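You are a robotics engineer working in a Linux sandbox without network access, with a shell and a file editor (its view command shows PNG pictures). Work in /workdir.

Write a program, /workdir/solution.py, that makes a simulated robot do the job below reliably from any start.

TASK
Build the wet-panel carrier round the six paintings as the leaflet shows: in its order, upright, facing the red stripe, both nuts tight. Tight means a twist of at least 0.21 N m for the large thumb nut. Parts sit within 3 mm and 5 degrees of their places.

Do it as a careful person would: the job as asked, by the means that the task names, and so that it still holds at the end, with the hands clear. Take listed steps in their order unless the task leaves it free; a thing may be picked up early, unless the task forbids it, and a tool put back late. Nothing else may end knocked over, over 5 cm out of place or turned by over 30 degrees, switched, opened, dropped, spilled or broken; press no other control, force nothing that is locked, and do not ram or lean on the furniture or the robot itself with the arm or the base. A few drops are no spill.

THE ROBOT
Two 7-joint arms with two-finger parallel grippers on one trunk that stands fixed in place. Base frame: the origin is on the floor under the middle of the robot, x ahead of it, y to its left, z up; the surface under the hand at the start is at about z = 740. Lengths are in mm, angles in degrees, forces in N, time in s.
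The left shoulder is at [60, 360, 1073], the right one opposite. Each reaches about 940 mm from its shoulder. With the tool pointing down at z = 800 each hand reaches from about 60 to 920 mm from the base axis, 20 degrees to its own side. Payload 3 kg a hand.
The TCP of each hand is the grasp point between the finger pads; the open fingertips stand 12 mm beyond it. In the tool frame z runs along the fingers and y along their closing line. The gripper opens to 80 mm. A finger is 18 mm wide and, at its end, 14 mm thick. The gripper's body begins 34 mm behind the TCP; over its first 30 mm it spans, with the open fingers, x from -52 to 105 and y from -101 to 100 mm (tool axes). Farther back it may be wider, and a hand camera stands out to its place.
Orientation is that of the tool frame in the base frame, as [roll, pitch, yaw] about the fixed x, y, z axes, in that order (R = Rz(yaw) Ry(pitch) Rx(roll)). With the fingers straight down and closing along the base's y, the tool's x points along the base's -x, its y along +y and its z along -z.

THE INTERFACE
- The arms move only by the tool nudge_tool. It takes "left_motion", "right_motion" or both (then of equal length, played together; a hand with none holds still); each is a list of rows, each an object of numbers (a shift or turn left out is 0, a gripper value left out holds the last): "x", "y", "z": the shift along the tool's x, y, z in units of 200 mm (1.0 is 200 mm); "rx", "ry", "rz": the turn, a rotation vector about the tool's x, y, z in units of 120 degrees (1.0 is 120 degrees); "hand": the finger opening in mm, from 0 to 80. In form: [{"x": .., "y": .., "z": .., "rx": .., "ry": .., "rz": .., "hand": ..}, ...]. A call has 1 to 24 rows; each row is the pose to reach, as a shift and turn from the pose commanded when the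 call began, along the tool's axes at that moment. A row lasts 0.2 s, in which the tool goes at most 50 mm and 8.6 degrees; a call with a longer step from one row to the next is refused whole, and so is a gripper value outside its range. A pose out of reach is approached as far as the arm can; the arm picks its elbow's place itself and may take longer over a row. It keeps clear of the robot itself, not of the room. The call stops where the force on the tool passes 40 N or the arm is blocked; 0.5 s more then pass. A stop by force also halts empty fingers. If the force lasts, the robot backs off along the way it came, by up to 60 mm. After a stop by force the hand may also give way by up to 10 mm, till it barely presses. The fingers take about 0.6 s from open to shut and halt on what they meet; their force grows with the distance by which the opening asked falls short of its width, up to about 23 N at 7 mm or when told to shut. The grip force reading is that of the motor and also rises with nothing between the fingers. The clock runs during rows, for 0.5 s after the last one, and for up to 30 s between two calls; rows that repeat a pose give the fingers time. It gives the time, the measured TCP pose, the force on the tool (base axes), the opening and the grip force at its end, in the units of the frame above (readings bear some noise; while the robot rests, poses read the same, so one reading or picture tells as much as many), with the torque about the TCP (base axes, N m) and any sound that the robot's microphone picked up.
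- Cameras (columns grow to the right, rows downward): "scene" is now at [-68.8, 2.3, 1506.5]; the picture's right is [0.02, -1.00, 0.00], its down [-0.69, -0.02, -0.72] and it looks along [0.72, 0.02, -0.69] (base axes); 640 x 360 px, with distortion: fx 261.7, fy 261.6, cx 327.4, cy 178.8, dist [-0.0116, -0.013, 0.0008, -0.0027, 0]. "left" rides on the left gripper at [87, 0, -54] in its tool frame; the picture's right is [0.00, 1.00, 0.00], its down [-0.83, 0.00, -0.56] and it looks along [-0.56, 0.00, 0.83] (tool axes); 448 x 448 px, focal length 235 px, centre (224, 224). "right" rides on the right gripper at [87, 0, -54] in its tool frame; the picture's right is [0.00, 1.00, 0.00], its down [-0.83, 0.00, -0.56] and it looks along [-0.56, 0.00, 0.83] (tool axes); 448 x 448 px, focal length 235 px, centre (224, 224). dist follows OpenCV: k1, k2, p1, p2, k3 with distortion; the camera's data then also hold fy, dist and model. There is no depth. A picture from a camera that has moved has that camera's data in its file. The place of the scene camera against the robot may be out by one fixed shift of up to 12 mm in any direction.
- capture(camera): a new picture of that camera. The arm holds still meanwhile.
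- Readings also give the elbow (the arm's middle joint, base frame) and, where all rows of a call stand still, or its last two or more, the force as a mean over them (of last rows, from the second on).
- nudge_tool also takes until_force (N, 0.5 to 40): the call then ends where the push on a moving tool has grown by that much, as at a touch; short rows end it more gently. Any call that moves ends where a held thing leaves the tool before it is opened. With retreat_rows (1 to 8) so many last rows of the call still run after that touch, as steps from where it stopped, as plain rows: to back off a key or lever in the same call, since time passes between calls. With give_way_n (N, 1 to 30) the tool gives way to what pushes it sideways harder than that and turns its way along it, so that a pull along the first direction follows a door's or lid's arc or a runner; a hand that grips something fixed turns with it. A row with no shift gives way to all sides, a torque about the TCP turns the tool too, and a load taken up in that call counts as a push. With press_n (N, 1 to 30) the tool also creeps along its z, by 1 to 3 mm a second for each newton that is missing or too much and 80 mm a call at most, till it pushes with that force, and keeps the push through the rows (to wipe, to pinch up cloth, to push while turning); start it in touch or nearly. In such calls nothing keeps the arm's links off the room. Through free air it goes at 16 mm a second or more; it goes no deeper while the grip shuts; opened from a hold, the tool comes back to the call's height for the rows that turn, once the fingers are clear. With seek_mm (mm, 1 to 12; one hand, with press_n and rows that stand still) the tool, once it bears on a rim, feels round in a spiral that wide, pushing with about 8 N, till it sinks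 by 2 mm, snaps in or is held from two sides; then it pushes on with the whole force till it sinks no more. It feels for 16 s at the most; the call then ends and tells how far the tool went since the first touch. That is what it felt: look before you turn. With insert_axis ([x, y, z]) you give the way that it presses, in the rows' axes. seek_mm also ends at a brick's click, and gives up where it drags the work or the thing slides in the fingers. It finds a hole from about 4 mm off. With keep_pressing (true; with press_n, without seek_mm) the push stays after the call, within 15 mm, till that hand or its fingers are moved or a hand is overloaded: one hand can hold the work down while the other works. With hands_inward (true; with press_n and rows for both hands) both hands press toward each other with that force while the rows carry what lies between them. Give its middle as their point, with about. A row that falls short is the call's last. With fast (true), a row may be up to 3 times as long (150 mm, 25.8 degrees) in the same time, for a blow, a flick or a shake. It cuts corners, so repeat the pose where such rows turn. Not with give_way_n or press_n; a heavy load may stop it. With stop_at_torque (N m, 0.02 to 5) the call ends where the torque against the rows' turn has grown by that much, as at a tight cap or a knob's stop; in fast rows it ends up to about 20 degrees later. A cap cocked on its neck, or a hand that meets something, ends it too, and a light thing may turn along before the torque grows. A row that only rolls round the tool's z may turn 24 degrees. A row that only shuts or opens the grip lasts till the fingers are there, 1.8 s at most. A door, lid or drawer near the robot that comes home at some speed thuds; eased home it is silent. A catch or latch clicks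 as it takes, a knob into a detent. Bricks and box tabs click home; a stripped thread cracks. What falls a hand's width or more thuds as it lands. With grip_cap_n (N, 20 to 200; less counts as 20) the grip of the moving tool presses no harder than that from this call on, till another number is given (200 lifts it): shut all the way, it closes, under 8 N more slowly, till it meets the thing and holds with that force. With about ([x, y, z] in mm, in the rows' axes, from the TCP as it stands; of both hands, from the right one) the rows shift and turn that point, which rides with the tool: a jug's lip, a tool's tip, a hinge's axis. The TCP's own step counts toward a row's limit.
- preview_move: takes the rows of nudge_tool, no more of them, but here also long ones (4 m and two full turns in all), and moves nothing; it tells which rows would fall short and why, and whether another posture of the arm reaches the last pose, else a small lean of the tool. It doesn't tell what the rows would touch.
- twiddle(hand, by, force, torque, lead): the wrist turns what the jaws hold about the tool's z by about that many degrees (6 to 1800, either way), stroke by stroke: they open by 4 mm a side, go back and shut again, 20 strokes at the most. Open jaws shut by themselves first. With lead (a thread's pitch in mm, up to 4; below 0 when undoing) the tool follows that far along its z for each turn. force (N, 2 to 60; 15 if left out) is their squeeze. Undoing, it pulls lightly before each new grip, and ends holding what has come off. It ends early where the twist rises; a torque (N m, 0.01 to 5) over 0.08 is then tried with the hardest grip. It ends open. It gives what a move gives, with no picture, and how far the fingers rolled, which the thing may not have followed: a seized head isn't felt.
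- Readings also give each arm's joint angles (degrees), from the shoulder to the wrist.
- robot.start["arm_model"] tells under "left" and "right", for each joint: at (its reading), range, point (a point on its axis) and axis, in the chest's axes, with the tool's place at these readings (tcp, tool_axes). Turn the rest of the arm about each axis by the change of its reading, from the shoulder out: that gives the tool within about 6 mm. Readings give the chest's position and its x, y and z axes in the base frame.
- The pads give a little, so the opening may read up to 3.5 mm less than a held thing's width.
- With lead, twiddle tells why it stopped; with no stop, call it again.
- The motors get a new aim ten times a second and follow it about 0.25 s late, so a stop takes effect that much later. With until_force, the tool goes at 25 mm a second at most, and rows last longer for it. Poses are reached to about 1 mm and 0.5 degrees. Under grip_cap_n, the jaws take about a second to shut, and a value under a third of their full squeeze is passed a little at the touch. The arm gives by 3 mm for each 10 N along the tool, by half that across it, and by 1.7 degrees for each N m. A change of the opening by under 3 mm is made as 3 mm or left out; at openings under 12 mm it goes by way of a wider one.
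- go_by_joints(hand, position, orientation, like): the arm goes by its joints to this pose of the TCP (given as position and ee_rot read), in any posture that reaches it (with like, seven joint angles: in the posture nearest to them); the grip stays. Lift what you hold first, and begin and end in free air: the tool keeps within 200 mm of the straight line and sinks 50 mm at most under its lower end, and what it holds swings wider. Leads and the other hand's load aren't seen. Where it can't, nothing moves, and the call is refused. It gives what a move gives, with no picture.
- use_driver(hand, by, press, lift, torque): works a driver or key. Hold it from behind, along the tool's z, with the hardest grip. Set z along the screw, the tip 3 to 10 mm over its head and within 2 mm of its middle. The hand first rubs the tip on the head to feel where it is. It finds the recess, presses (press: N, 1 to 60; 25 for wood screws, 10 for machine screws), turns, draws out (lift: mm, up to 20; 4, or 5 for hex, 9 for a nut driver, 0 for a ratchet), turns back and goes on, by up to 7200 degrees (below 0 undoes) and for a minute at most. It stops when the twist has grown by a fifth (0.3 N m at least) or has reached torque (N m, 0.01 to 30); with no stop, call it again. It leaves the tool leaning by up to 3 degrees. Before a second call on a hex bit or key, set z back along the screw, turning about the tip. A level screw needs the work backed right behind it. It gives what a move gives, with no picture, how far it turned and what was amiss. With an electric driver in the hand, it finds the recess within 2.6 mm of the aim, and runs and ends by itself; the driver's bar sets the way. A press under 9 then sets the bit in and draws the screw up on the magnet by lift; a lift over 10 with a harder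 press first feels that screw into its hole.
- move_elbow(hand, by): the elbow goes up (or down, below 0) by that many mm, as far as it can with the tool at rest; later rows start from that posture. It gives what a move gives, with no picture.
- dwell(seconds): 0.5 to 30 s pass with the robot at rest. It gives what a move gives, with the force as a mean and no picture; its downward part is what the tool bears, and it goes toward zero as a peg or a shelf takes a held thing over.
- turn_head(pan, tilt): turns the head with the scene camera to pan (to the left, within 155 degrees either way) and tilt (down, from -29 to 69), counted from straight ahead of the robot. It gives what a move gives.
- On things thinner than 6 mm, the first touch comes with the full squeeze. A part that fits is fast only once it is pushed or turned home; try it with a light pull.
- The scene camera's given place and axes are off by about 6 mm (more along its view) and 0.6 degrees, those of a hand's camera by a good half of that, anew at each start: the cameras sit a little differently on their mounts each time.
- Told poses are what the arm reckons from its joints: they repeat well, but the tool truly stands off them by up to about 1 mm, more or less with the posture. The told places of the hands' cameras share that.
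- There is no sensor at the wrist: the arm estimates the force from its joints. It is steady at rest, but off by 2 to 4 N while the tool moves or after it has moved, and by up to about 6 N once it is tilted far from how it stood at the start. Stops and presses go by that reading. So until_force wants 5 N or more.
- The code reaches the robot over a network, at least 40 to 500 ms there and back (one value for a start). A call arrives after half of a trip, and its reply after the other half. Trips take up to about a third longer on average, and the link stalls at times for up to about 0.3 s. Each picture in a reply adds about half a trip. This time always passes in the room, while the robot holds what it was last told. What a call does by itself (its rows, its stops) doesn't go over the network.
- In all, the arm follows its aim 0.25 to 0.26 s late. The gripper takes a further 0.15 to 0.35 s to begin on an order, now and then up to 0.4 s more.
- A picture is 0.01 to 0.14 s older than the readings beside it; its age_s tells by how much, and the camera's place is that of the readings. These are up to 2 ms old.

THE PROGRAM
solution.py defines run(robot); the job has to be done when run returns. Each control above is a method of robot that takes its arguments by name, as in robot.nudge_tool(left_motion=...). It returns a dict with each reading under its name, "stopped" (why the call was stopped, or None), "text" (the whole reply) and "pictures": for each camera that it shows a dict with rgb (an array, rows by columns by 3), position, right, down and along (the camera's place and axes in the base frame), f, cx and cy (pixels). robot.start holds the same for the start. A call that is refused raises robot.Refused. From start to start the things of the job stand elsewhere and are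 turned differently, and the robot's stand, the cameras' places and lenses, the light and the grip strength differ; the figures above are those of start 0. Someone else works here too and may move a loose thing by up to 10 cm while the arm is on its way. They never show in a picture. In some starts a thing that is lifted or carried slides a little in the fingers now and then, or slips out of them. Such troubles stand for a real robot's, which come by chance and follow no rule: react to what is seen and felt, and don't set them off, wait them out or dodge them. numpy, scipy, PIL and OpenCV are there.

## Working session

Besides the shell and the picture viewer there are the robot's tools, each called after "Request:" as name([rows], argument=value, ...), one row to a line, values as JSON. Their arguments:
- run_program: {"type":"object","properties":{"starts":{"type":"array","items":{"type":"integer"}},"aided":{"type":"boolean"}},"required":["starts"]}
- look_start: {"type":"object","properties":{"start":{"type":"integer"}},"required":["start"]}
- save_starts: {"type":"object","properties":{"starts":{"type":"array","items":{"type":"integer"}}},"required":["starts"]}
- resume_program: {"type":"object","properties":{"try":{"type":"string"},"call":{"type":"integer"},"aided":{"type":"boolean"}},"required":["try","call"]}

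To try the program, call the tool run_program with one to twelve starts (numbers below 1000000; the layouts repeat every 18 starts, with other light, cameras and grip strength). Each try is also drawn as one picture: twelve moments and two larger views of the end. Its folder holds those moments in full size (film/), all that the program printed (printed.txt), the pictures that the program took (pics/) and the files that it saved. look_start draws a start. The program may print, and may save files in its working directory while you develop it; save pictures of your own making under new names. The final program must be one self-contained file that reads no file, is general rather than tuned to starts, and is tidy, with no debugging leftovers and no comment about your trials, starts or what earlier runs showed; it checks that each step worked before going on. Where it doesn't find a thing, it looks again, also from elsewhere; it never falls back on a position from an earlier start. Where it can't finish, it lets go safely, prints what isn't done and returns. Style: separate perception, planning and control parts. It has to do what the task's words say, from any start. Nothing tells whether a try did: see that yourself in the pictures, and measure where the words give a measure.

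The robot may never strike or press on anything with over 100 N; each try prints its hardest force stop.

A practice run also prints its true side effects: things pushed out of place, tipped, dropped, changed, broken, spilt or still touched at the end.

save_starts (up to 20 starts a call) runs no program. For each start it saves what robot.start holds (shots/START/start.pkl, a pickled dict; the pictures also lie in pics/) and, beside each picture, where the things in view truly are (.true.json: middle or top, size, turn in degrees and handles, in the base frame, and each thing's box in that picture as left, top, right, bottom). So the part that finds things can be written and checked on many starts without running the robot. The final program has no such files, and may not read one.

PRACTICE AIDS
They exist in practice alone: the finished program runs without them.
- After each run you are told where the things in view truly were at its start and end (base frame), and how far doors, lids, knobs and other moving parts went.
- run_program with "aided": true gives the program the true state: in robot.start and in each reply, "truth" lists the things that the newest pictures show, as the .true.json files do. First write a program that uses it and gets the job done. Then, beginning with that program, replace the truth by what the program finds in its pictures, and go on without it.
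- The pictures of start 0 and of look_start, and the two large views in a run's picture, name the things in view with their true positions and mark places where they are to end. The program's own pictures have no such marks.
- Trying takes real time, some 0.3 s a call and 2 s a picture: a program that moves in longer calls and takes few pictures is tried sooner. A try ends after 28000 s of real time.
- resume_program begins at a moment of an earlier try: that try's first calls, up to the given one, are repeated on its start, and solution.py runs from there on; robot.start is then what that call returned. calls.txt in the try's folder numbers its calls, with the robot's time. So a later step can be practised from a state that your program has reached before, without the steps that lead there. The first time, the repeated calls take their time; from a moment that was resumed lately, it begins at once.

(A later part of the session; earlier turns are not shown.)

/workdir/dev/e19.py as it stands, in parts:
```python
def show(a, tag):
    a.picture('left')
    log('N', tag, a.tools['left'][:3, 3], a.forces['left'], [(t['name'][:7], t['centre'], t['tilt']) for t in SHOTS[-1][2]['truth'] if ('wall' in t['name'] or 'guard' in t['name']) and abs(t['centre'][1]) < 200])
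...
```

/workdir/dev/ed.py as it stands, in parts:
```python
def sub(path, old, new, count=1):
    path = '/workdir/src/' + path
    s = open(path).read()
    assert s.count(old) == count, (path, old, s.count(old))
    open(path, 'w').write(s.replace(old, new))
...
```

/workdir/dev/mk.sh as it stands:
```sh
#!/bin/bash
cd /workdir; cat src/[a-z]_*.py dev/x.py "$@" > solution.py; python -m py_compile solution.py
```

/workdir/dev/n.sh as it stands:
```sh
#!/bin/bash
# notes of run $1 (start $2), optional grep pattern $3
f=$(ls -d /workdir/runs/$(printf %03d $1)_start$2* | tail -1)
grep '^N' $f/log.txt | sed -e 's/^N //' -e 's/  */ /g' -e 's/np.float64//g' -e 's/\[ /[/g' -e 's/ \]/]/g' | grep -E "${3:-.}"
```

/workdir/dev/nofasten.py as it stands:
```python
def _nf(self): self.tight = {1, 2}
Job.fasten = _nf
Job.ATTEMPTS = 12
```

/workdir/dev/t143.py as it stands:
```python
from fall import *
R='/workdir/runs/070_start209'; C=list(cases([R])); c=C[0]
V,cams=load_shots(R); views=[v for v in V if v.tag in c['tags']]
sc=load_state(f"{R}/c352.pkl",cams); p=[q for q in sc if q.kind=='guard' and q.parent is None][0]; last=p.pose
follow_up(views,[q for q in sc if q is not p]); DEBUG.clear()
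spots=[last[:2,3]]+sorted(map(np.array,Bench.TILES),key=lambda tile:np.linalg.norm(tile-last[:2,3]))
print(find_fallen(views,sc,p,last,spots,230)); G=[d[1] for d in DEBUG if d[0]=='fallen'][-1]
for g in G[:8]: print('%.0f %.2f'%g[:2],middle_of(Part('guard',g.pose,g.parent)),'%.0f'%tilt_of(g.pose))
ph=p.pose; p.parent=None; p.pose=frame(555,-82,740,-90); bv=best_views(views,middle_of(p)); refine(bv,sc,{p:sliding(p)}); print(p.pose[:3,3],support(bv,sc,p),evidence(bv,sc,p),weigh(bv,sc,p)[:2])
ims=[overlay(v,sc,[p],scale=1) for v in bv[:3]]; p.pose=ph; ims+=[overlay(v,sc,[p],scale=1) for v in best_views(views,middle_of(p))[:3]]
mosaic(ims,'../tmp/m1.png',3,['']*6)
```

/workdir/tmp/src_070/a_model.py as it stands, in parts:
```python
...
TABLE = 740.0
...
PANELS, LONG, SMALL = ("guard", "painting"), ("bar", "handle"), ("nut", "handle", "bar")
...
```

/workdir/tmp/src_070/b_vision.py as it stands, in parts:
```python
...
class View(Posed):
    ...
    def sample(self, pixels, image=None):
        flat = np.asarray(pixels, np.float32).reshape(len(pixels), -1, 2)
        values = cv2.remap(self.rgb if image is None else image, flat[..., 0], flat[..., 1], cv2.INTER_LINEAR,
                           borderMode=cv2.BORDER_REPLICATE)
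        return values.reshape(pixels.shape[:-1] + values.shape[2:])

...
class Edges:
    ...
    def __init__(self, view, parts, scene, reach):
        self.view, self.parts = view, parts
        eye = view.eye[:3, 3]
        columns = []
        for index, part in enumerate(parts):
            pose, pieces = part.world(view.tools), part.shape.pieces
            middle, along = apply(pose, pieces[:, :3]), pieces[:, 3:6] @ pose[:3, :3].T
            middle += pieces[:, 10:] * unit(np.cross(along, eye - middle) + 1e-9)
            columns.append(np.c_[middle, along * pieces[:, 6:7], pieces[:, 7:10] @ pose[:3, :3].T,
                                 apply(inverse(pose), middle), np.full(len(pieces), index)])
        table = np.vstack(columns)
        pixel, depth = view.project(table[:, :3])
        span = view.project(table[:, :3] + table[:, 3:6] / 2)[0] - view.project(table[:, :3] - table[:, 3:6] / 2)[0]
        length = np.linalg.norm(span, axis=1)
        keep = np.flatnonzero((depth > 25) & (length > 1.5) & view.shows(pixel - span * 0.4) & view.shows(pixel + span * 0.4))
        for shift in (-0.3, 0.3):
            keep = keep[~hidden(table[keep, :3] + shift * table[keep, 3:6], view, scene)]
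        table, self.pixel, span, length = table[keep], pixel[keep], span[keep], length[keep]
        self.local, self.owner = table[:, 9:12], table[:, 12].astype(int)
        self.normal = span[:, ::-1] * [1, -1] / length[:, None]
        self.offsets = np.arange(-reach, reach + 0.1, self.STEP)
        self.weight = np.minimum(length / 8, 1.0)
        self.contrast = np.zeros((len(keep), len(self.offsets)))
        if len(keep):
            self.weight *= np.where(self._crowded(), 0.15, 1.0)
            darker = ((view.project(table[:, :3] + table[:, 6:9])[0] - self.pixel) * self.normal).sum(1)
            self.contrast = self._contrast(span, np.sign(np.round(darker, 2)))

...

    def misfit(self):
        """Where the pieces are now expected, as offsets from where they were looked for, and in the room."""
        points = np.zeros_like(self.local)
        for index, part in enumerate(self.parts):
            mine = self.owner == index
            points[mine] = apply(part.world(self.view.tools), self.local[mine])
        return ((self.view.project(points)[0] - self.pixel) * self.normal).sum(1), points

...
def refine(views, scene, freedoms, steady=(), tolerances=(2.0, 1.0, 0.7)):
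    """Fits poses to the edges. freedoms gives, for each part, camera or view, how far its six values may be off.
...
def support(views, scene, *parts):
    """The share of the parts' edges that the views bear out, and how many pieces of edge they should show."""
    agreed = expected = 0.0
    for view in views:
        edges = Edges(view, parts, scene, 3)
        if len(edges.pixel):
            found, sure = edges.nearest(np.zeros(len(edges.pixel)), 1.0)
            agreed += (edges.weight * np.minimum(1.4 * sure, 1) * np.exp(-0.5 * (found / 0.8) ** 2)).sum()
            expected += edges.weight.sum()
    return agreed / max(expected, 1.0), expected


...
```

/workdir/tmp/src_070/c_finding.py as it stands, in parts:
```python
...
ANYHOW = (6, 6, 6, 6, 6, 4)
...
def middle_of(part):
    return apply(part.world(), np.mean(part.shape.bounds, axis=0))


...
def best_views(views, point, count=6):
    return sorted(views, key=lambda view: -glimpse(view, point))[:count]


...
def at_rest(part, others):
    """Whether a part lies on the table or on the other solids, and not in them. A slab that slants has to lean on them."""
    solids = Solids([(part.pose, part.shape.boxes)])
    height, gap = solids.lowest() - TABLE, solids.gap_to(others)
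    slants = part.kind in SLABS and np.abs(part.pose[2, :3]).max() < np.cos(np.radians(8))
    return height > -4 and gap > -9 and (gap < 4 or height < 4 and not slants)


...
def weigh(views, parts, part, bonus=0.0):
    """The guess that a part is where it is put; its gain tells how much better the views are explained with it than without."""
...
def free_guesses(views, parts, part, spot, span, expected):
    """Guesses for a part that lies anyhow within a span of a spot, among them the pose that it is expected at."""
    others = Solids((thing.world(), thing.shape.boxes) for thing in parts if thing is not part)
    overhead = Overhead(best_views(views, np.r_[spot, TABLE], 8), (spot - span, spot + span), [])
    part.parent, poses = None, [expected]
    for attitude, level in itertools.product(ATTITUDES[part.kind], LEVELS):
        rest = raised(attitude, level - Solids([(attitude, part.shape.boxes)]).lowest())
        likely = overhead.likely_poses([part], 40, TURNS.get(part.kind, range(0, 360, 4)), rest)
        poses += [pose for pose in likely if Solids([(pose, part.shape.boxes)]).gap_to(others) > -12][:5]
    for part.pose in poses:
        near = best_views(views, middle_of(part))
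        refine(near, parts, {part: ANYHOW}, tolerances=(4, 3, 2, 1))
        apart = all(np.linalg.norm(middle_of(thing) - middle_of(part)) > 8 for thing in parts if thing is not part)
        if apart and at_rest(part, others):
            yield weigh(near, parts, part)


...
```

View /workdir/tmp/m1.png

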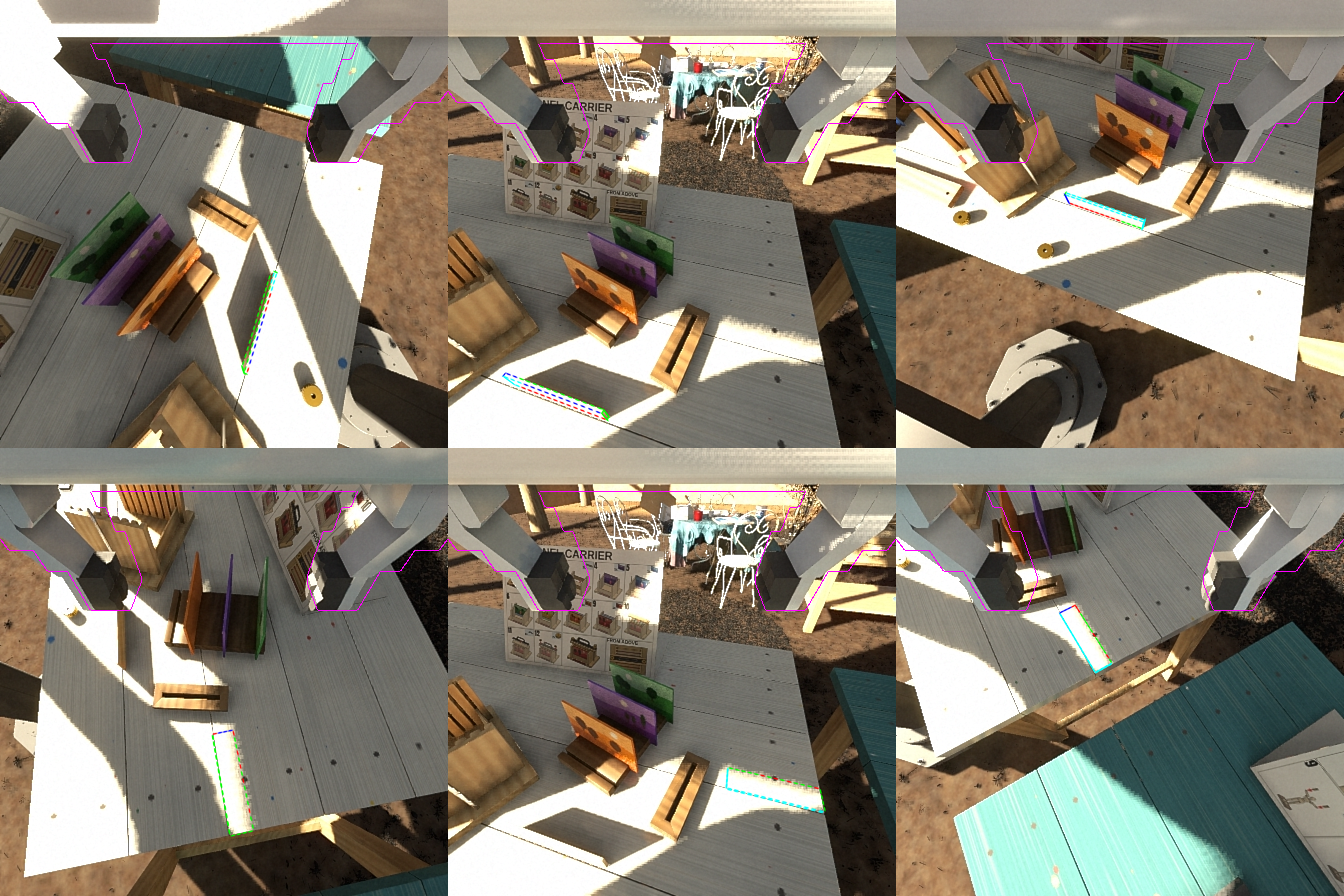

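```bash
cd /workdir/dev; python - <<'EOF'
from ed import *
sub('b_vision.py', '''        self.contrast = np.zeros((len(keep), len(self.offsets)))
''', '''        self.contrast = np.zeros((len(keep), len(self.offsets)))
''')
sub('b_vision.py', '''    def misfit(self):''', '''    def bleached(self):
        """Pieces where the picture is white on both sides, so that no edge could show."""
        across = self.pixel[:, None] + np.linspace(-2, 2, 5)[:, None] * self.normal[:, None]
        return self.view.sample(across).min((1, 2)) > 238

    def misfit(self):''')
sub('b_vision.py', '''            agreed += (edges.weight * np.minimum(1.4 * sure, 1) * np.exp(-0.5 * (found / 0.8) ** 2)).sum()
            expected += edges.weight.sum()
''', '''            weight = edges.weight * np.where(edges.bleached(), 0.3, 1.0)
            agreed += (weight * np.minimum(1.4 * sure, 1) * np.exp(-0.5 * (found / 0.8) ** 2)).sum()
            expected += weight.sum()
''')
EOF
cat h.py | head -40; time python t143.py
```

```text
"""offline helpers"""
import pickle, glob, os, sys
import numpy as np
_src = ''.join(open(f).read() for f in sorted(glob.glob('/workdir/src/[a-z]_*.py')))
def note(*a): pass
exec(compile(_src, 'all', 'exec'), globals())
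from PIL import Image, ImageDraw
np.set_printoptions(precision=2, suppress=True, linewidth=200)

def tool_from(rd, h):
    T = frame(*rd[h + '_position'], *rd[h + '_ee_rot'][::-1]); return T

def load_shots(run, cams=None):
    cams = cams or {n: Camera(n) for n in ('left', 'right', 'scene')}
    S = pickle.load(open(f'{run}/shots.pkl', 'rb')); V = []
    for tag, cam, rep in S:
        rd = rep.get('readings')
        tools = {h: tool_from(rd, h) if rd else frame(0, 0, 3000) for h in HANDS}
        gaps = {h: rd[h + '_finger_gap'] if rd else 80 for h in HANDS}
        v = View(cams[cam], rep['pictures'][cam], tools, gaps); v.tag = tag; v.truth = rep.get('truth'); V.append(v)
    return V, cams

def scene_from_truth(T):
    kinds = {'carrier floor': 'floor', 'grooved end wall': 'wall', 'plywood guard': 'guard', 'landscape painting': 'painting', 'clamping bar': 'bar', 'carrying handle': 'handle', 'large thumb nut': 'nut'}
    out = []; seen = set()
    for t in T:
        key = (t['name'], tuple(t['centre']))
        if t['name'] not in kinds or key in seen: continue
        seen.add(key); k = kinds[t['name']]
        z = t['foot_top_z'][0] + (TENON if k == 'wall' else 0)
        p = Part(k, frame(t['centre'][0], t['centre'][1], z, t['yaw'])); out.append(p)
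        if k == 'wall': out.append(Part('stand', frame(t['centre'][0], t['centre'][1], TABLE, t['yaw'])))
        if k == 'guard': out.append(Part('rack', p.pose @ frame(0, -SLOT_Y[0], -SLOT_FLOOR)))
    return out

def overlay(view, scene, parts=None, scale=2, crop=None, found=True):
    im = np.clip(view.rgb, 0, 255).astype(np.uint8).copy()
    edge = cv2.Canny((view.free * 255).astype(np.uint8), 50, 100) > 0
    im[edge] = (255, 0, 255)
    im = cv2.resize(im, None, fx=scale, fy=scale, interpolation=cv2.INTER_CUBIC)
True
55 0.78 [ 717.62 -373.85  740.51] 90
54 0.77 [ 717.85 -373.99  739.84] 89
45 0.75 [643.65 316.6  740.26] 87
45 0.76 [642.87 317.56 741.46] 97
44 0.75 [643.61 316.65 740.25] 87
41 0.73 [639.89 321.34 740.55] 94
39 0.76 [659.13 296.96 740.53] 86
37 0.75 [658.68 297.53 740.5 ] 86
[555.04 -80.85 740.  ] (np.float64(0.6232715134428229), np.float64(99.90102859986223)) 24.629901979999513 (np.float64(24.629901979999545), np.float64(0.6232715134428229))
real	1m50.377s
user	1m49.893s
sys	0m0.187s
```

```bash
cd /workdir/dev; cp ../tmp/src_070/b_vision.py ../src/b_vision.py; python - <<'EOF'
from ed import *
sub('c_finding.py', '''    for part.pose in poses:
        near = best_views(views, middle_of(part))
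        refine(near, parts, {part: ANYHOW}, tolerances=(4, 3, 2, 1))
        apart = all(np.linalg.norm(middle_of(thing) - middle_of(part)) > 8 for thing in parts if thing is not part)
        if apart and at_rest(part, others):
            yield weigh(near, parts, part)
''', '''    stood = part.kind in PANELS and np.allclose(expected[2], (0, 0, 1, TABLE), atol=0.02)
    for pose in poses:
        part.pose = pose
        near = best_views(views, middle_of(part))
        refine(near, parts, {part: ANYHOW}, tolerances=(4, 3, 2, 1))
        apart = all(np.linalg.norm(middle_of(thing) - middle_of(part)) > 8 for thing in parts if thing is not part)
        if apart and at_rest(part, others):
            yield weigh(near, parts, part, 35 * (stood and pose is expected))
''')
sub('c_finding.py', '''    """Guesses for a part that lies anyhow within a span of a spot, among them the pose that it is expected at."""''',
'''    """Guesses for a part that lies anyhow within a span of a spot, among them the pose that it is expected at.

    A panel that was stood on the table most likely still stands there.
    """''')
EOF
time python t143.py
```

```text
True
52 0.75 [ 717.62 -373.85  740.51] 90
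52 0.74 [ 717.85 -373.99  739.84] 89
24 0.61 [643.65 316.6  740.26] 87
24 0.61 [642.87 317.56 741.46] 97
23 0.61 [643.61 316.65 740.25] 87
23 0.59 [398.19  82.32 757.31] 1
21 0.60 [639.89 321.34 740.55] 94
21 0.66 [533.52 339.72 753.04] 55
[555.04 -80.85 740.  ] (np.float64(0.5470488868598239), np.float64(115.26448577574688)) 10.84613150043779 (np.float64(10.846131500438048), np.float64(0.5470488868598239))
real	1m49.309s
user	1m49.071s
sys	0m0.168s
```

```bash
cd /workdir; dev/mk.sh dev/y.py dev/nofasten.py
```

```text
(no output)
```

Request:
run_program(starts=[209,221,222,223,224,225,226,227,228,229,230,231], aided=true)

```text
start 209: the program ran to its end; ended at 1077 s after 681 calls; force stops 0; side effects: none; picture: runs/071_start209/film.png
truly, at the start (base frame, mm): carrier floor middle [709.0, 200.0, 816.0], turned -117.0 degrees; grooved end wall middle [747.0, 634.0, 805.0], turned -86.0 degrees; plywood guard middle [552.0, 476.0, 763.0], turned -86.0 degrees; grooved end wall middle [672.0, -232.0, 805.0], turned 78.0 degrees; plywood guard middle [665.0, -66.0, 763.0], turned -105.0 degrees; landscape painting middle [761.0, -92.0, 795.0], turned -105.0 degrees; landscape painting middle [592.0, 479.0, 795.0], turned -86.0 degrees; landscape painting middle [819.0, -108.0, 795.0], turned -105.0 degrees; landscape painting middle [712.0, 488.0, 795.0], turned -86.0 degrees; landscape painting middle [703.0, -77.0, 795.0], turned -105.0 degrees; landscape painting middle [652.0, 483.0, 795.0], turned -86.0 degrees; clamping bar middle [527.0, 147.0, 746.0], turned -97.0 degrees; carrying handle middle [435.0, 486.0, 767.0], turned -99.0 degrees; large thumb nut middle [451.0, -9.0, 747.0], turned -138.0 degrees; large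 thumb nut middle [454.0, 165.0, 747.0], turned -14.0 degrees; slotted drying block middle [742.0, -87.0, 750.0], turned -105.0 degrees
truly, at the end (base frame, mm): carrier floor middle [612.0, 150.0, 816.0], turned -117.0 degrees; grooved end wall middle [646.0, 220.0, 804.0], turned -117.0 degrees; grooved end wall middle [577.0, 81.0, 804.0], turned 64.0 degrees; plywood guard middle [554.0, 178.0, 773.0], turned -117.0 degrees; landscape painting middle [652.0, 131.0, 805.0], turned -117.0 degrees; landscape painting middle [604.0, 154.0, 805.0], turned -117.0 degrees; landscape painting middle [588.0, 163.0, 805.0], turned -117.0 degrees; landscape painting middle [571.0, 170.0, 805.0], turned -117.0 degrees; clamping bar middle [612.0, 151.0, 865.0], turned 63.0 degrees; carrying handle middle [611.0, 150.0, 898.0], turned 64.0 degrees; large thumb nut middle [566.0, 60.0, 890.0], turned -118.0 degrees; large thumb nut middle [657.0, 240.0, 890.0], turned -130.0 degrees
Trouble: the nut isn't where it was
The carrier is built and both nuts are tight.

start 221: the program ran to its end; ended at 925 s after 634 calls; force stops 0; side effects: none; picture: runs/071_start221/film.png
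truly, at the start (base frame, mm): carrier floor middle [729.0, 33.0, 816.0], turned -177.0 degrees; grooved end wall middle [694.0, 482.0, 805.0], turned -97.0 degrees; plywood guard middle [674.0, 332.0, 763.0], turned -93.0 degrees; grooved end wall middle [806.0, -361.0, 805.0], turned 92.0 degrees; plywood guard middle [748.0, -196.0, 763.0], turned -86.0 degrees; landscape painting middle [847.0, -189.0, 795.0], turned -86.0 degrees; landscape painting middle [714.0, 330.0, 795.0], turned -93.0 degrees; landscape painting middle [907.0, -184.0, 795.0], turned -86.0 degrees; landscape painting middle [834.0, 323.0, 795.0], turned -93.0 degrees; landscape painting middle [788.0, -193.0, 795.0], turned -86.0 degrees; landscape painting middle [774.0, 326.0, 795.0], turned -93.0 degrees; clamping bar middle [520.0, -121.0, 746.0], turned -77.0 degrees; carrying handle middle [615.0, 281.0, 767.0], turned -93.0 degrees; large thumb nut middle [549.0, 183.0, 747.0], turned -10.0 degrees; large thumb nut middle [542.0, 76.0, 747.0], turned -165.0 degrees; slotted drying block middle [754.0, 328.0, 750.0], turned -93.0 degrees
truly, at the end (base frame, mm): carrier floor middle [689.0, 62.0, 816.0], turned -177.0 degrees; grooved end wall middle [767.0, 66.0, 804.0], turned -177.0 degrees; plywood guard middle [693.0, -1.0, 773.0], turned 3.0 degrees; grooved end wall middle [611.0, 58.0, 804.0], turned 3.0 degrees; landscape painting middle [691.0, 18.0, 805.0], turned -177.0 degrees; landscape painting middle [691.0, 36.0, 805.0], turned -177.0 degrees; landscape painting middle [688.0, 90.0, 805.0], turned -177.0 degrees; landscape painting middle [686.0, 108.0, 805.0], turned -177.0 degrees; clamping bar middle [689.0, 62.0, 865.0], turned -177.0 degrees; carrying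 handle middle [689.0, 63.0, 898.0], turned 3.0 degrees; large thumb nut middle [790.0, 67.0, 890.0], turned -7.0 degrees; large thumb nut middle [588.0, 57.0, 890.0], turned 153.0 degrees
The carrier is built and both nuts are tight.

start 222: the program ran to its end; ended at 1038 s after 619 calls; force stops 0; side effects: none; picture: runs/071_start222/film.png
truly, at the start (base frame, mm): carrier floor middle [642.0, 29.0, 816.0], turned 4.0 degrees; grooved end wall middle [632.0, 440.0, 805.0], turned -53.0 degrees; plywood guard middle [687.0, 235.0, 763.0], turned -100.0 degrees; grooved end wall middle [702.0, -439.0, 805.0], turned 100.0 degrees; plywood guard middle [472.0, -198.0, 763.0], turned -97.0 degrees; landscape painting middle [571.0, -209.0, 795.0], turned -97.0 degrees; landscape painting middle [727.0, 228.0, 795.0], turned -100.0 degrees; landscape painting middle [631.0, -216.0, 795.0], turned -97.0 degrees; landscape painting middle [845.0, 208.0, 795.0], turned -100.0 degrees; landscape painting middle [512.0, -202.0, 795.0], turned -97.0 degrees; landscape painting middle [786.0, 218.0, 795.0], turned -100.0 degrees; clamping bar middle [450.0, 63.0, 746.0], turned -91.0 degrees; carrying handle middle [511.0, 277.0, 767.0], turned 93.0 degrees; large thumb nut middle [583.0, -368.0, 747.0], turned 123.0 degrees; large thumb nut middle [814.0, -307.0, 747.0], turned -82.0 degrees; slotted drying block middle [552.0, -207.0, 750.0], turned -97.0 degrees
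truly, at the end (base frame, mm): carrier floor middle [642.0, 5.0, 816.0], turned -8.0 degrees; grooved end wall middle [719.0, -6.0, 804.0], turned 172.0 degrees; plywood guard middle [634.0, -57.0, 773.0], turned -8.0 degrees; grooved end wall middle [565.0, 16.0, 804.0], turned -8.0 degrees; landscape painting middle [649.0, 50.0, 805.0], turned -8.0 degrees; landscape painting middle [646.0, 32.0, 805.0], turned -8.0 degrees; landscape painting middle [638.0, -21.0, 805.0], turned -8.0 degrees; landscape painting middle [637.0, -40.0, 805.0], turned -8.0 degrees; clamping bar middle [642.0, 6.0, 865.0], turned 172.0 degrees; carrying handle middle [643.0, 6.0, 898.0], turned -8.0 degrees; large thumb nut middle [542.0, 19.0, 890.0], turned 115.0 degrees; large thumb nut middle [742.0, -9.0, 890.0], turned 46.0 degrees
The carrier is built and both nuts are tight.

start 223: the program ran to its end; ended at 1057 s after 659 calls; force stops 0; side effects: none; picture: runs/071_start223/film.png
truly, at the start (base frame, mm): carrier floor middle [737.0, 54.0, 816.0], turned -173.0 degrees; grooved end wall middle [713.0, 529.0, 805.0], turned -89.0 degrees; plywood guard middle [730.0, 319.0, 763.0], turned -59.0 degrees; grooved end wall middle [661.0, -354.0, 805.0], turned 111.0 degrees; plywood guard middle [681.0, -185.0, 763.0], turned -90.0 degrees; landscape painting middle [781.0, -184.0, 795.0], turned -90.0 degrees; landscape painting middle [764.0, 339.0, 795.0], turned -59.0 degrees; landscape painting middle [841.0, -184.0, 795.0], turned -90.0 degrees; landscape painting middle [867.0, 401.0, 795.0], turned -59.0 degrees; landscape painting middle [721.0, -184.0, 795.0], turned -90.0 degrees; landscape painting middle [816.0, 370.0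, 795.0], turned -59.0 degrees; clamping bar middle [560.0, 100.0, 746.0], turned -90.0 degrees; carrying handle middle [497.0, 198.0, 767.0], turned 95.0 degrees; large thumb nut middle [577.0, -146.0, 747.0], turned 17.0 degrees; large thumb nut middle [492.0, -283.0, 747.0], turned -7.0 degrees; slotted drying block middle [798.0, 360.0, 750.0], turned -59.0 degrees
truly, at the end (base frame, mm): carrier floor middle [656.0, 28.0, 816.0], turned -173.0 degrees; grooved end wall middle [734.0, 38.0, 804.0], turned -173.0 degrees; grooved end wall middle [579.0, 19.0, 804.0], turned 7.0 degrees; plywood guard middle [648.0, 91.0, 773.0], turned -173.0 degrees; landscape painting middle [662.0, -16.0, 805.0], turned -173.0 degrees; landscape painting middle [659.0, 1.0, 805.0], turned -173.0 degrees; landscape painting middle [654.0, 37.0, 805.0], turned -173.0 degrees; landscape painting middle [653.0, 55.0, 805.0], turned -173.0 degrees; landscape painting middle [650.0, 73.0, 805.0], turned -173.0 degrees; clamping bar middle [656.0, 29.0, 865.0], turned 7.0 degrees; carrying handle middle [657.0, 28.0, 898.0], turned -173.0 degrees; large thumb nut middle [756.0, 41.0, 890.0], turned -155.0 degrees; large thumb nut middle [556.0, 16.0, 890.0], turned -45.0 degrees
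The carrier is built and both nuts are tight.

start 224: the program ran to its end; ended at 1210 s after 671 calls; force stops 0; side effects: none; picture: runs/071_start224/film.png
truly, at the start (base frame, mm): carrier floor middle [798.0, 53.0, 816.0], turned -175.0 degrees; grooved end wall middle [734.0, 507.0, 805.0], turned -107.0 degrees; plywood guard middle [684.0, 339.0, 763.0], turned -94.0 degrees; grooved end wall middle [706.0, -345.0, 805.0], turned 65.0 degrees; plywood guard middle [729.0, -156.0, 763.0], turned -88.0 degrees; landscape painting middle [829.0, -152.0, 795.0], turned -88.0 degrees; landscape painting middle [724.0, 336.0, 795.0], turned -94.0 degrees; landscape painting middle [889.0, -150.0, 795.0], turned -88.0 degrees; landscape painting middle [844.0, 327.0, 795.0], turned -94.0 degrees; landscape painting middle [769.0, -154.0, 795.0], turned -88.0 degrees; landscape painting middle [784.0, 332.0, 795.0], turned -94.0 degrees; clamping bar middle [563.0, 143.0, 746.0], turned -106.0 degrees; carrying handle middle [583.0, 481.0, 767.0], turned 88.0 degrees; large thumb nut middle [469.0, 74.0, 747.0], turned -99.0 degrees; large thumb nut middle [511.0, -41.0, 747.0], turned -62.0 degrees; mortised block middle [706.0, -345.0, 748.0], turned -115.0 degrees
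truly, at the end (base frame, mm): carrier floor middle [698.0, 53.0, 816.0], turned -164.0 degrees; grooved end wall middle [773.0, 75.0, 804.0], turned -164.0 degrees; grooved end wall middle [623.0, 31.0, 804.0], turned 16.0 degrees; plywood guard middle [681.0, 113.0, 773.0], turned -164.0 degrees; landscape painting middle [711.0, 9.0, 805.0], turned -164.0 degrees; landscape painting middle [690.0, 79.0, 805.0], turned -164.0 degrees; landscape painting middle [686.0, 96.0, 805.0], turned -164.0 degrees; clamping bar middle [698.0, 53.0, 865.0], turned 16.0 degrees; carrying handle middle [698.0, 53.0, 898.0], turned -164.0 degrees; large thumb nut middle [795.0, 81.0, 890.0], turned 97.0 degrees; large thumb nut middle [601.0, 25.0, 890.0], turned -91.0 degrees
The carrier is built and both nuts are tight.

start 225: the program ran to its end; ended at 937 s after 560 calls; force stops 0; side effects: none; picture: runs/071_start225/film.png
truly, at the start (base frame, mm): carrier floor middle [662.0, 31.0, 816.0], turned -91.0 degrees; grooved end wall middle [565.0, 448.0, 805.0], turned -97.0 degrees; plywood guard middle [529.0, 310.0, 763.0], turned -102.0 degrees; grooved end wall middle [575.0, -429.0, 805.0], turned 72.0 degrees; plywood guard middle [564.0, -289.0, 763.0], turned -77.0 degrees; landscape painting middle [661.0, -267.0, 795.0], turned -77.0 degrees; landscape painting middle [568.0, 301.0, 795.0], turned -102.0 degrees; landscape painting middle [720.0, -253.0, 795.0], turned -77.0 degrees; landscape painting middle [685.0, 276.0, 795.0], turned -102.0 degrees; landscape painting middle [603.0, -280.0, 795.0], turned -77.0 degrees; landscape painting middle [627.0, 289.0, 795.0], turned -102.0 degrees; clamping bar middle [491.0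, -45.0, 746.0], turned 111.0 degrees; carrying handle middle [453.0, 239.0, 767.0], turned -88.0 degrees; large thumb nut middle [478.0, -205.0, 747.0], turned 178.0 degrees; large thumb nut middle [776.0, -386.0, 747.0], turned -111.0 degrees; slotted drying block middle [642.0, -271.0, 750.0], turned -77.0 degrees
truly, at the end (base frame, mm): carrier floor middle [662.0, 31.0, 816.0], turned -92.0 degrees; grooved end wall middle [664.0, 109.0, 804.0], turned -92.0 degrees; plywood guard middle [599.0, 34.0, 773.0], turned -92.0 degrees; grooved end wall middle [660.0, -47.0, 804.0], turned 88.0 degrees; landscape painting middle [707.0, 31.0, 805.0], turned -92.0 degrees; landscape painting middle [689.0, 31.0, 805.0], turned -92.0 degrees; landscape painting middle [653.0, 32.0, 805.0], turned -92.0 degrees; landscape painting middle [635.0, 32.0, 805.0], turned -92.0 degrees; landscape painting middle [617.0, 33.0, 805.0], turned -92.0 degrees; clamping bar middle [662.0, 31.0, 865.0], turned -92.0 degrees; carrying handle middle [662.0, 32.0, 898.0], turned 88.0 degrees; large thumb nut middle [665.0, 132.0, 890.0], turned 132.0 degrees; large thumb nut middle [659.0, -70.0, 890.0], turned -66.0 degrees
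The carrier is built and both nuts are tight.

start 226: the program ran to its end; ended at 995 s after 676 calls; force stops 1, the hardest at 40 N; side effects: none; picture: runs/071_start226/film.png
truly, at the start (base frame, mm): carrier floor middle [782.0, 219.0, 816.0], turned -83.0 degrees; grooved end wall middle [719.0, 607.0, 805.0], turned -92.0 degrees; plywood guard middle [647.0, 478.0, 763.0], turned -88.0 degrees; grooved end wall middle [882.0, -231.0, 805.0], turned 78.0 degrees; plywood guard middle [627.0, -95.0, 763.0], turned -79.0 degrees; landscape painting middle [725.0, -75.0, 795.0], turned -79.0 degrees; landscape painting middle [687.0, 480.0, 795.0], turned -88.0 degrees; landscape painting middle [784.0, -63.0, 795.0], turned -79.0 degrees; landscape painting middle [806.0, 484.0, 795.0], turned -88.0 degrees; landscape painting middle [666.0, -87.0, 795.0], turned -79.0 degrees; landscape painting middle [746.0, 482.0, 795.0], turned -88.0 degrees; clamping bar middle [609.0, 197.0, 746.0], turned -92.0 degrees; carrying handle middle [572.0, 450.0, 767.0], turned -103.0 degrees; large thumb nut middle [535.0, 273.0, 747.0], turned 49.0 degrees; large thumb nut middle [538.0, 207.0, 747.0], turned -26.0 degrees
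truly, at the end (base frame, mm): carrier floor middle [646.0, 142.0, 816.0], turned -124.0 degrees; grooved end wall middle [690.0, 206.0, 804.0], turned -124.0 degrees; plywood guard middle [594.0, 176.0, 773.0], turned -124.0 degrees; grooved end wall middle [603.0, 77.0, 804.0], turned 56.0 degrees; landscape painting middle [683.0, 117.0, 805.0], turned -124.0 degrees; landscape painting middle [639.0, 147.0, 805.0], turned -124.0 degrees; landscape painting middle [625.0, 157.0, 805.0], turned -124.0 degrees; landscape painting middle [609.0, 167.0, 805.0], turned -124.0 degrees; clamping bar middle [646.0, 142.0, 865.0], turned -124.0 degrees; carrying handle middle [646.0, 142.0, 898.0], turned 56.0 degrees; large thumb nut middle [703.0, 226.0, 890.0], turned -32.0 degrees; large thumb nut middle [590.0, 58.0, 890.0], turned 28.0 degrees
The carrier is built and both nuts are tight.

start 227: the program ran to its end; ended at 388 s after 214 calls; force stops 0; side effects: none; picture: runs/071_start227/film.png
truly, at the start (base frame, mm): carrier floor middle [709.0, 200.0, 816.0], turned -117.0 degrees; grooved end wall middle [747.0, 634.0, 805.0], turned -86.0 degrees; plywood guard middle [552.0, 476.0, 763.0], turned -86.0 degrees; grooved end wall middle [672.0, -232.0, 805.0], turned 78.0 degrees; plywood guard middle [665.0, -66.0, 763.0], turned -105.0 degrees; landscape painting middle [761.0, -92.0, 795.0], turned -105.0 degrees; landscape painting middle [592.0, 479.0, 795.0], turned -86.0 degrees; landscape painting middle [819.0, -108.0, 795.0], turned -105.0 degrees; landscape painting middle [712.0, 488.0, 795.0], turned -86.0 degrees; landscape painting middle [703.0, -77.0, 795.0], turned -105.0 degrees; landscape painting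 middle [652.0, 483.0, 795.0], turned -86.0 degrees; clamping bar middle [527.0, 147.0, 746.0], turned -97.0 degrees; carrying handle middle [435.0, 486.0, 767.0], turned -99.0 degrees; large thumb nut middle [451.0, -9.0, 747.0], turned -138.0 degrees; large thumb nut middle [454.0, 165.0, 747.0], turned -14.0 degrees; mortised block middle [672.0, -232.0, 748.0], turned -102.0 degrees
truly, at the end (base frame, mm): carrier floor middle [709.0, 200.0, 816.0], turned -117.0 degrees; grooved end wall middle [747.0, 634.0, 805.0], turned -86.0 degrees; plywood guard middle [552.0, 476.0, 763.0], turned -86.0 degrees; grooved end wall middle [672.0, -232.0, 805.0], turned 78.0 degrees; plywood guard middle [665.0, -66.0, 763.0], turned -105.0 degrees; landscape painting middle [761.0, -92.0, 795.0], turned -105.0 degrees; landscape painting middle [592.0, 479.0, 795.0], turned -86.0 degrees; landscape painting middle [819.0, -108.0, 795.0], turned -105.0 degrees; landscape painting middle [712.0, 488.0, 795.0], turned -86.0 degrees; landscape painting middle [703.0, -77.0, 795.0], turned -105.0 degrees; landscape painting middle [652.0, 483.0, 795.0], turned -86.0 degrees; clamping bar middle [527.0, 147.0, 746.0], turned -97.0 degrees; carrying handle middle [435.0, 486.0, 767.0], turned -99.0 degrees; large thumb nut middle [451.0, -9.0, 747.0], turned -138.0 degrees; large thumb nut middle [454.0, 165.0, 747.0], turned -14.0 degrees
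Trouble: can't make out the colours
Trouble: can't make out the colours
Not done: all steps

start 228: the program ran to its end; ended at 1692 s after 1049 calls; force stops 0; side effects: none; picture: runs/071_start228/film.png
truly, at the start (base frame, mm): carrier floor middle [762.0, 163.0, 816.0], turned 175.0 degrees; grooved end wall middle [717.0, 547.0, 805.0], turned -102.0 degrees; plywood guard middle [625.0, 393.0, 763.0], turned -90.0 degrees; grooved end wall middle [701.0, -352.0, 805.0], turned 94.0 degrees; plywood guard middle [700.0, -119.0, 763.0], turned -96.0 degrees; landscape painting middle [799.0, -130.0, 795.0], turned -96.0 degrees; landscape painting middle [665.0, 393.0, 795.0], turned -90.0 degrees; landscape painting middle [859.0, -137.0, 795.0], turned -96.0 degrees; landscape painting middle [785.0, 393.0, 795.0], turned -90.0 degrees; landscape painting middle [740.0, -124.0, 795.0], turned -96.0 degrees; landscape painting middle [725.0, 393.0, 795.0], turned -90.0 degrees; clamping bar middle [564.0, 64.0, 746.0], turned 94.0 degrees; carrying handle middle [513.0, 368.0, 767.0], turned -96.0 degrees; large thumb nut middle [810.0, -283.0, 747.0], turned -125.0 degrees; large thumb nut middle [635.0, -33.0, 747.0], turned 6.0 degrees; slotted drying block middle [779.0, -128.0, 750.0], turned -96.0 degrees
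truly, at the end (base frame, mm): carrier floor middle [622.0, 116.0, 816.0], turned 175.0 degrees; grooved end wall middle [700.0, 109.0, 804.0], turned 175.0 degrees; plywood guard middle [617.0, 53.0, 773.0], turned 175.0 degrees; grooved end wall middle [544.0, 122.0, 804.0], turned -5.0 degrees; landscape painting middle [619.0, 71.0, 805.0], turned 175.0 degrees; landscape painting middle [620.0, 89.0, 805.0], turned 175.0 degrees; landscape painting middle [621.0, 107.0, 805.0], turned 175.0 degrees; landscape painting middle [627.0, 161.0, 805.0], turned 176.0 degrees; clamping bar middle [623.0, 116.0, 865.0], turned 175.0 degrees; carrying handle middle [623.0, 116.0, 898.0], turned -5.0 degrees; large thumb nut middle [521.0, 124.0, 890.0], turned -176.0 degrees; large thumb nut middle [723.0, 107.0, 890.0], turned 99.0 degrees
Trouble: the right hand was stopped on its way
Trouble: the left hand was stopped on its way
Trouble: the right hand was stopped on its way
Trouble: the right hand was stopped on its way
Trouble: the right hand was stopped on its way
The carrier is built and both nuts are tight.

start 229: the program ran to its end; ended at 1050 s after 735 calls; force stops 0; side effects: none; picture: runs/071_start229/film.png
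truly, at the start (base frame, mm): carrier floor middle [695.0, 55.0, 816.0], turned 101.0 degrees; grooved end wall middle [568.0, 471.0, 805.0], turned -82.0 degrees; plywood guard middle [565.0, 273.0, 763.0], turned -68.0 degrees; grooved end wall middle [575.0, -396.0, 805.0], turned 73.0 degrees; plywood guard middle [513.0, -172.0, 763.0], turned -100.0 degrees; landscape painting middle [611.0, -189.0, 795.0], turned -100.0 degrees; landscape painting middle [602.0, 289.0, 795.0], turned -68.0 degrees; landscape painting middle [671.0, -199.0, 795.0], turned -100.0 degrees; landscape painting middle [713.0, 334.0, 795.0], turned -68.0 degrees; landscape painting middle [552.0, -178.0, 795.0], turned -100.0 degrees; landscape painting middle [658.0, 311.0, 795.0], turned -68.0 degrees; clamping bar middle [430.0, -267.0, 746.0], turned 89.0 degrees; carrying handle middle [429.0, 349.0, 767.0], turned -99.0 degrees; large thumb nut middle [379.0, 103.0, 747.0], turned 23.0 degrees; large thumb nut middle [447.0, 26.0, 747.0], turned 95.0 degrees; slotted drying block middle [639.0, 304.0, 750.0], turned -68.0 degrees
truly, at the end (base frame, mm): carrier floor middle [694.0, 55.0, 816.0], turned 101.0 degrees; grooved end wall middle [680.0, 131.0, 804.0], turned -79.0 degrees; plywood guard middle [756.0, 66.0, 773.0], turned -79.0 degrees; grooved end wall middle [709.0, -22.0, 804.0], turned 101.0 degrees; plywood guard middle [633.0, 42.0, 773.0], turned 101.0 degrees; landscape painting middle [651.0, 46.0, 805.0], turned 101.0 degrees; landscape painting middle [668.0, 49.0, 805.0], turned 101.0 degrees; landscape painting middle [686.0, 53.0, 805.0], turned 101.0 degrees; landscape painting middle [704.0, 55.0, 805.0], turned 101.0 degrees; landscape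 painting middle [721.0, 61.0, 805.0], turned 101.0 degrees; landscape painting middle [739.0, 62.0, 805.0], turned 101.0 degrees; clamping bar middle [695.0, 55.0, 865.0], turned 101.0 degrees; carrying handle middle [695.0, 55.0, 898.0], turned -79.0 degrees; large thumb nut middle [714.0, -44.0, 890.0], turned 169.0 degrees; large thumb nut middle [675.0, 154.0, 890.0], turned -28.0 degrees
Trouble: the bar has been moved
Trouble: the bar has been moved
The carrier is built and both nuts are tight.

start 230: the program ran to its end; ended at 1044 s after 605 calls; force stops 1, the hardest at 40 N; side effects: none; picture: runs/071_start230/film.png
truly, at the start (base frame, mm): carrier floor middle [635.0, 73.0, 816.0], turned 17.0 degrees; grooved end wall middle [658.0, 480.0, 805.0], turned -117.0 degrees; plywood guard middle [551.0, 292.0, 763.0], turned -86.0 degrees; grooved end wall middle [698.0, -296.0, 805.0], turned 77.0 degrees; plywood guard middle [645.0, -169.0, 763.0], turned -83.0 degrees; landscape painting middle [744.0, -157.0, 795.0], turned -83.0 degrees; landscape painting middle [591.0, 295.0, 795.0], turned -86.0 degrees; landscape painting middle [803.0, -149.0, 795.0], turned -83.0 degrees; landscape painting middle [711.0, 304.0, 795.0], turned -86.0 degrees; landscape painting middle [684.0, -164.0, 795.0], turned -83.0 degrees; landscape painting middle [651.0, 299.0, 795.0], turned -86.0 degrees; clamping bar middle [443.0, 107.0, 746.0], turned -97.0 degrees; carrying handle middle [431.0, 361.0, 767.0], turned -57.0 degrees; large thumb nut middle [657.0, -420.0, 747.0], turned -39.0 degrees; large thumb nut middle [474.0, -209.0, 747.0], turned 61.0 degrees; slotted drying block middle [631.0, 298.0, 750.0], turned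 -86.0 degrees
truly, at the end (base frame, mm): carrier floor middle [655.0, 77.0, 816.0], turned 15.0 degrees; grooved end wall middle [730.0, 97.0, 804.0], turned -165.0 degrees; grooved end wall middle [580.0, 57.0, 804.0], turned 15.0 degrees; plywood guard middle [672.0, 16.0, 773.0], turned 15.0 degrees; landscape painting middle [643.0, 120.0, 805.0], turned 15.0 degrees; landscape painting middle [648.0, 103.0, 805.0], turned 15.0 degrees; landscape painting middle [657.0, 68.0, 805.0], turned 15.0 degrees; landscape painting middle [662.0, 51.0, 805.0], turned 15.0 degrees; landscape painting middle [667.0, 33.0, 805.0], turned 15.0 degrees; clamping bar middle [656.0, 77.0, 865.0], turned -165.0 degrees; carrying handle middle [655.0, 77.0, 898.0], turned -165.0 degrees; large thumb nut middle [557.0, 51.0, 890.0], turned -27.0 degrees; large thumb nut middle [752.0, 103.0, 890.0], turned -149.0 degrees
Trouble: the left hand was stopped on its way
The carrier is built and both nuts are tight.

start 231: the program ran to its end; ended at 1129 s after 649 calls; force stops 0; side effects: none; picture: runs/071_start231/film.png
truly, at the start (base frame, mm): carrier floor middle [639.0, 237.0, 816.0], turned 12.0 degrees; grooved end wall middle [708.0, 619.0, 805.0], turned -85.0 degrees; plywood guard middle [574.0, 455.0, 763.0], turned -88.0 degrees; grooved end wall middle [671.0, -220.0, 805.0], turned 96.0 degrees; plywood guard middle [559.0, -96.0, 763.0], turned -91.0 degrees; landscape painting middle [659.0, -97.0, 795.0], turned -91.0 degrees; landscape painting middle [614.0, 456.0, 795.0], turned -88.0 degrees; landscape painting middle [719.0, -98.0, 795.0], turned -91.0 degrees; landscape painting middle [734.0, 460.0, 795.0],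 turned -88.0 degrees; landscape painting middle [599.0, -96.0, 795.0], turned -91.0 degrees; landscape painting middle [674.0, 458.0, 795.0], turned -88.0 degrees; clamping bar middle [435.0, 245.0, 746.0], turned 80.0 degrees; carrying handle middle [461.0, 542.0, 767.0], turned 111.0 degrees; large thumb nut middle [475.0, -88.0, 747.0], turned -112.0 degrees; large thumb nut middle [495.0, -242.0, 747.0], turned -27.0 degrees; slotted drying block middle [654.0, 458.0, 750.0], turned -88.0 degrees
truly, at the end (base frame, mm): carrier floor middle [620.0, 160.0, 816.0], turned 36.0 degrees; grooved end wall middle [684.0, 206.0, 804.0], turned -144.0 degrees; plywood guard middle [583.0, 211.0, 773.0], turned 36.0 degrees; grooved end wall middle [558.0, 114.0, 804.0], turned 36.0 degrees; plywood guard middle [658.0, 109.0, 773.0], turned -144.0 degrees; landscape painting middle [595.0, 196.0, 805.0], turned 36.0 degrees; landscape painting middle [605.0, 182.0, 805.0], turned 36.0 degrees; landscape painting middle [626.0, 153.0, 805.0], turned 36.0 degrees; landscape painting middle [636.0, 137.0, 805.0], turned 36.0 degrees; landscape painting middle [647.0, 123.0, 805.0], turned 36.0 degrees; clamping bar middle [621.0, 160.0, 865.0], turned 36.0 degrees; carrying handle middle [621.0, 160.0, 898.0], turned 36.0 degrees; large thumb nut middle [702.0, 220.0, 890.0], turned 63.0 degrees; large thumb nut middle [539.0, 101.0, 890.0], turned 8.0 degrees
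Trouble: the fingers missed the nut
The carrier is built and both nuts are tight.
```

```bash
cd /workdir; dev/n.sh 71 227 | cut -c1-260; cd dev; cat sh.py; python sh.py 71 227 0-40
```

```text
survey ['colours'] floor 0.68 rack 0.67 rack 0.59 handle 0.8 bar 0.86 stand 0.78 stand 0.63 nut 0.76 nut 0.71 [np.float32(0.02), np.float32(0.48)] leaflet 0.66
 [] [array([-2.66, 2.24, -2.24, -0.21, 0.44, -0.12]), array([-3.57, -2.44, 3.58, 0.02, 0.15, -0.08])]
survey ['colours'] floor 0.68 rack 0.7 rack 0.63 handle 0.82 bar 0.87 stand 0.78 stand 0.72 nut 0.8 nut 0.8 [np.float32(0.02), np.float32(0.54)] leaflet 0.64
 [] [array([-1.7 , 2.19, -1.47, -0.24, 0.33, -0.1]), array([-2.51, -2.34, 3.42, -0. , 0.04, -0.1])]
!!!! trouble can't make out the colours ['survey']
survey ['colours'] floor 0.69 rack 0.69 rack 0.66 handle 0.83 bar 0.86 stand 0.78 stand 0.6 nut 0.79 nut 0.75 [np.float32(0.01), np.float32(0.47)] leaflet 0.66
 [] [array([-2.45, 2.08, -2.07, -0.24, 0.42, -0.12]), array([-2.82, -2.34, 3.64, 0.04, 0.08, -0.06])]
survey ['colours'] floor 0.69 rack 0.7 rack 0.65 handle 0.84 bar 0.87 stand 0.79 stand 0.69 nut 0.81 nut 0.81 [np.float32(0.02), np.float32(0.53)] leaflet 0.65
 [] [array([-1.86, 2.41, -1.53, -0.22, 0.35, -0.09]), array([-2.39, -2.32, 3.55, 0. , 0.04, -0.12])]
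!!!! trouble can't make out the colours ['survey']
from h import *
# sh.py run start shots...   (raw pictures)
run=sorted(glob.glob(f'/workdir/runs/{int(sys.argv[1]):03d}_start{sys.argv[2]}*'))[-1]
S=pickle.load(open(run+'/shots.pkl','rb')); want=sys.argv[3:]
pick=[s for s in S if s[0] in want] if '-' not in want[0] else [s for s in S if int(want[0].split('-')[0])<=int(s[0])<=int(want[0].split('-')[1])]
mosaic([np.array(s[2]['pictures'][s[1]]['rgb'])[::-1,::-1] for s in pick],'/workdir/tmp/m1.png',3,[s[0]+s[1] for s in pick])
```

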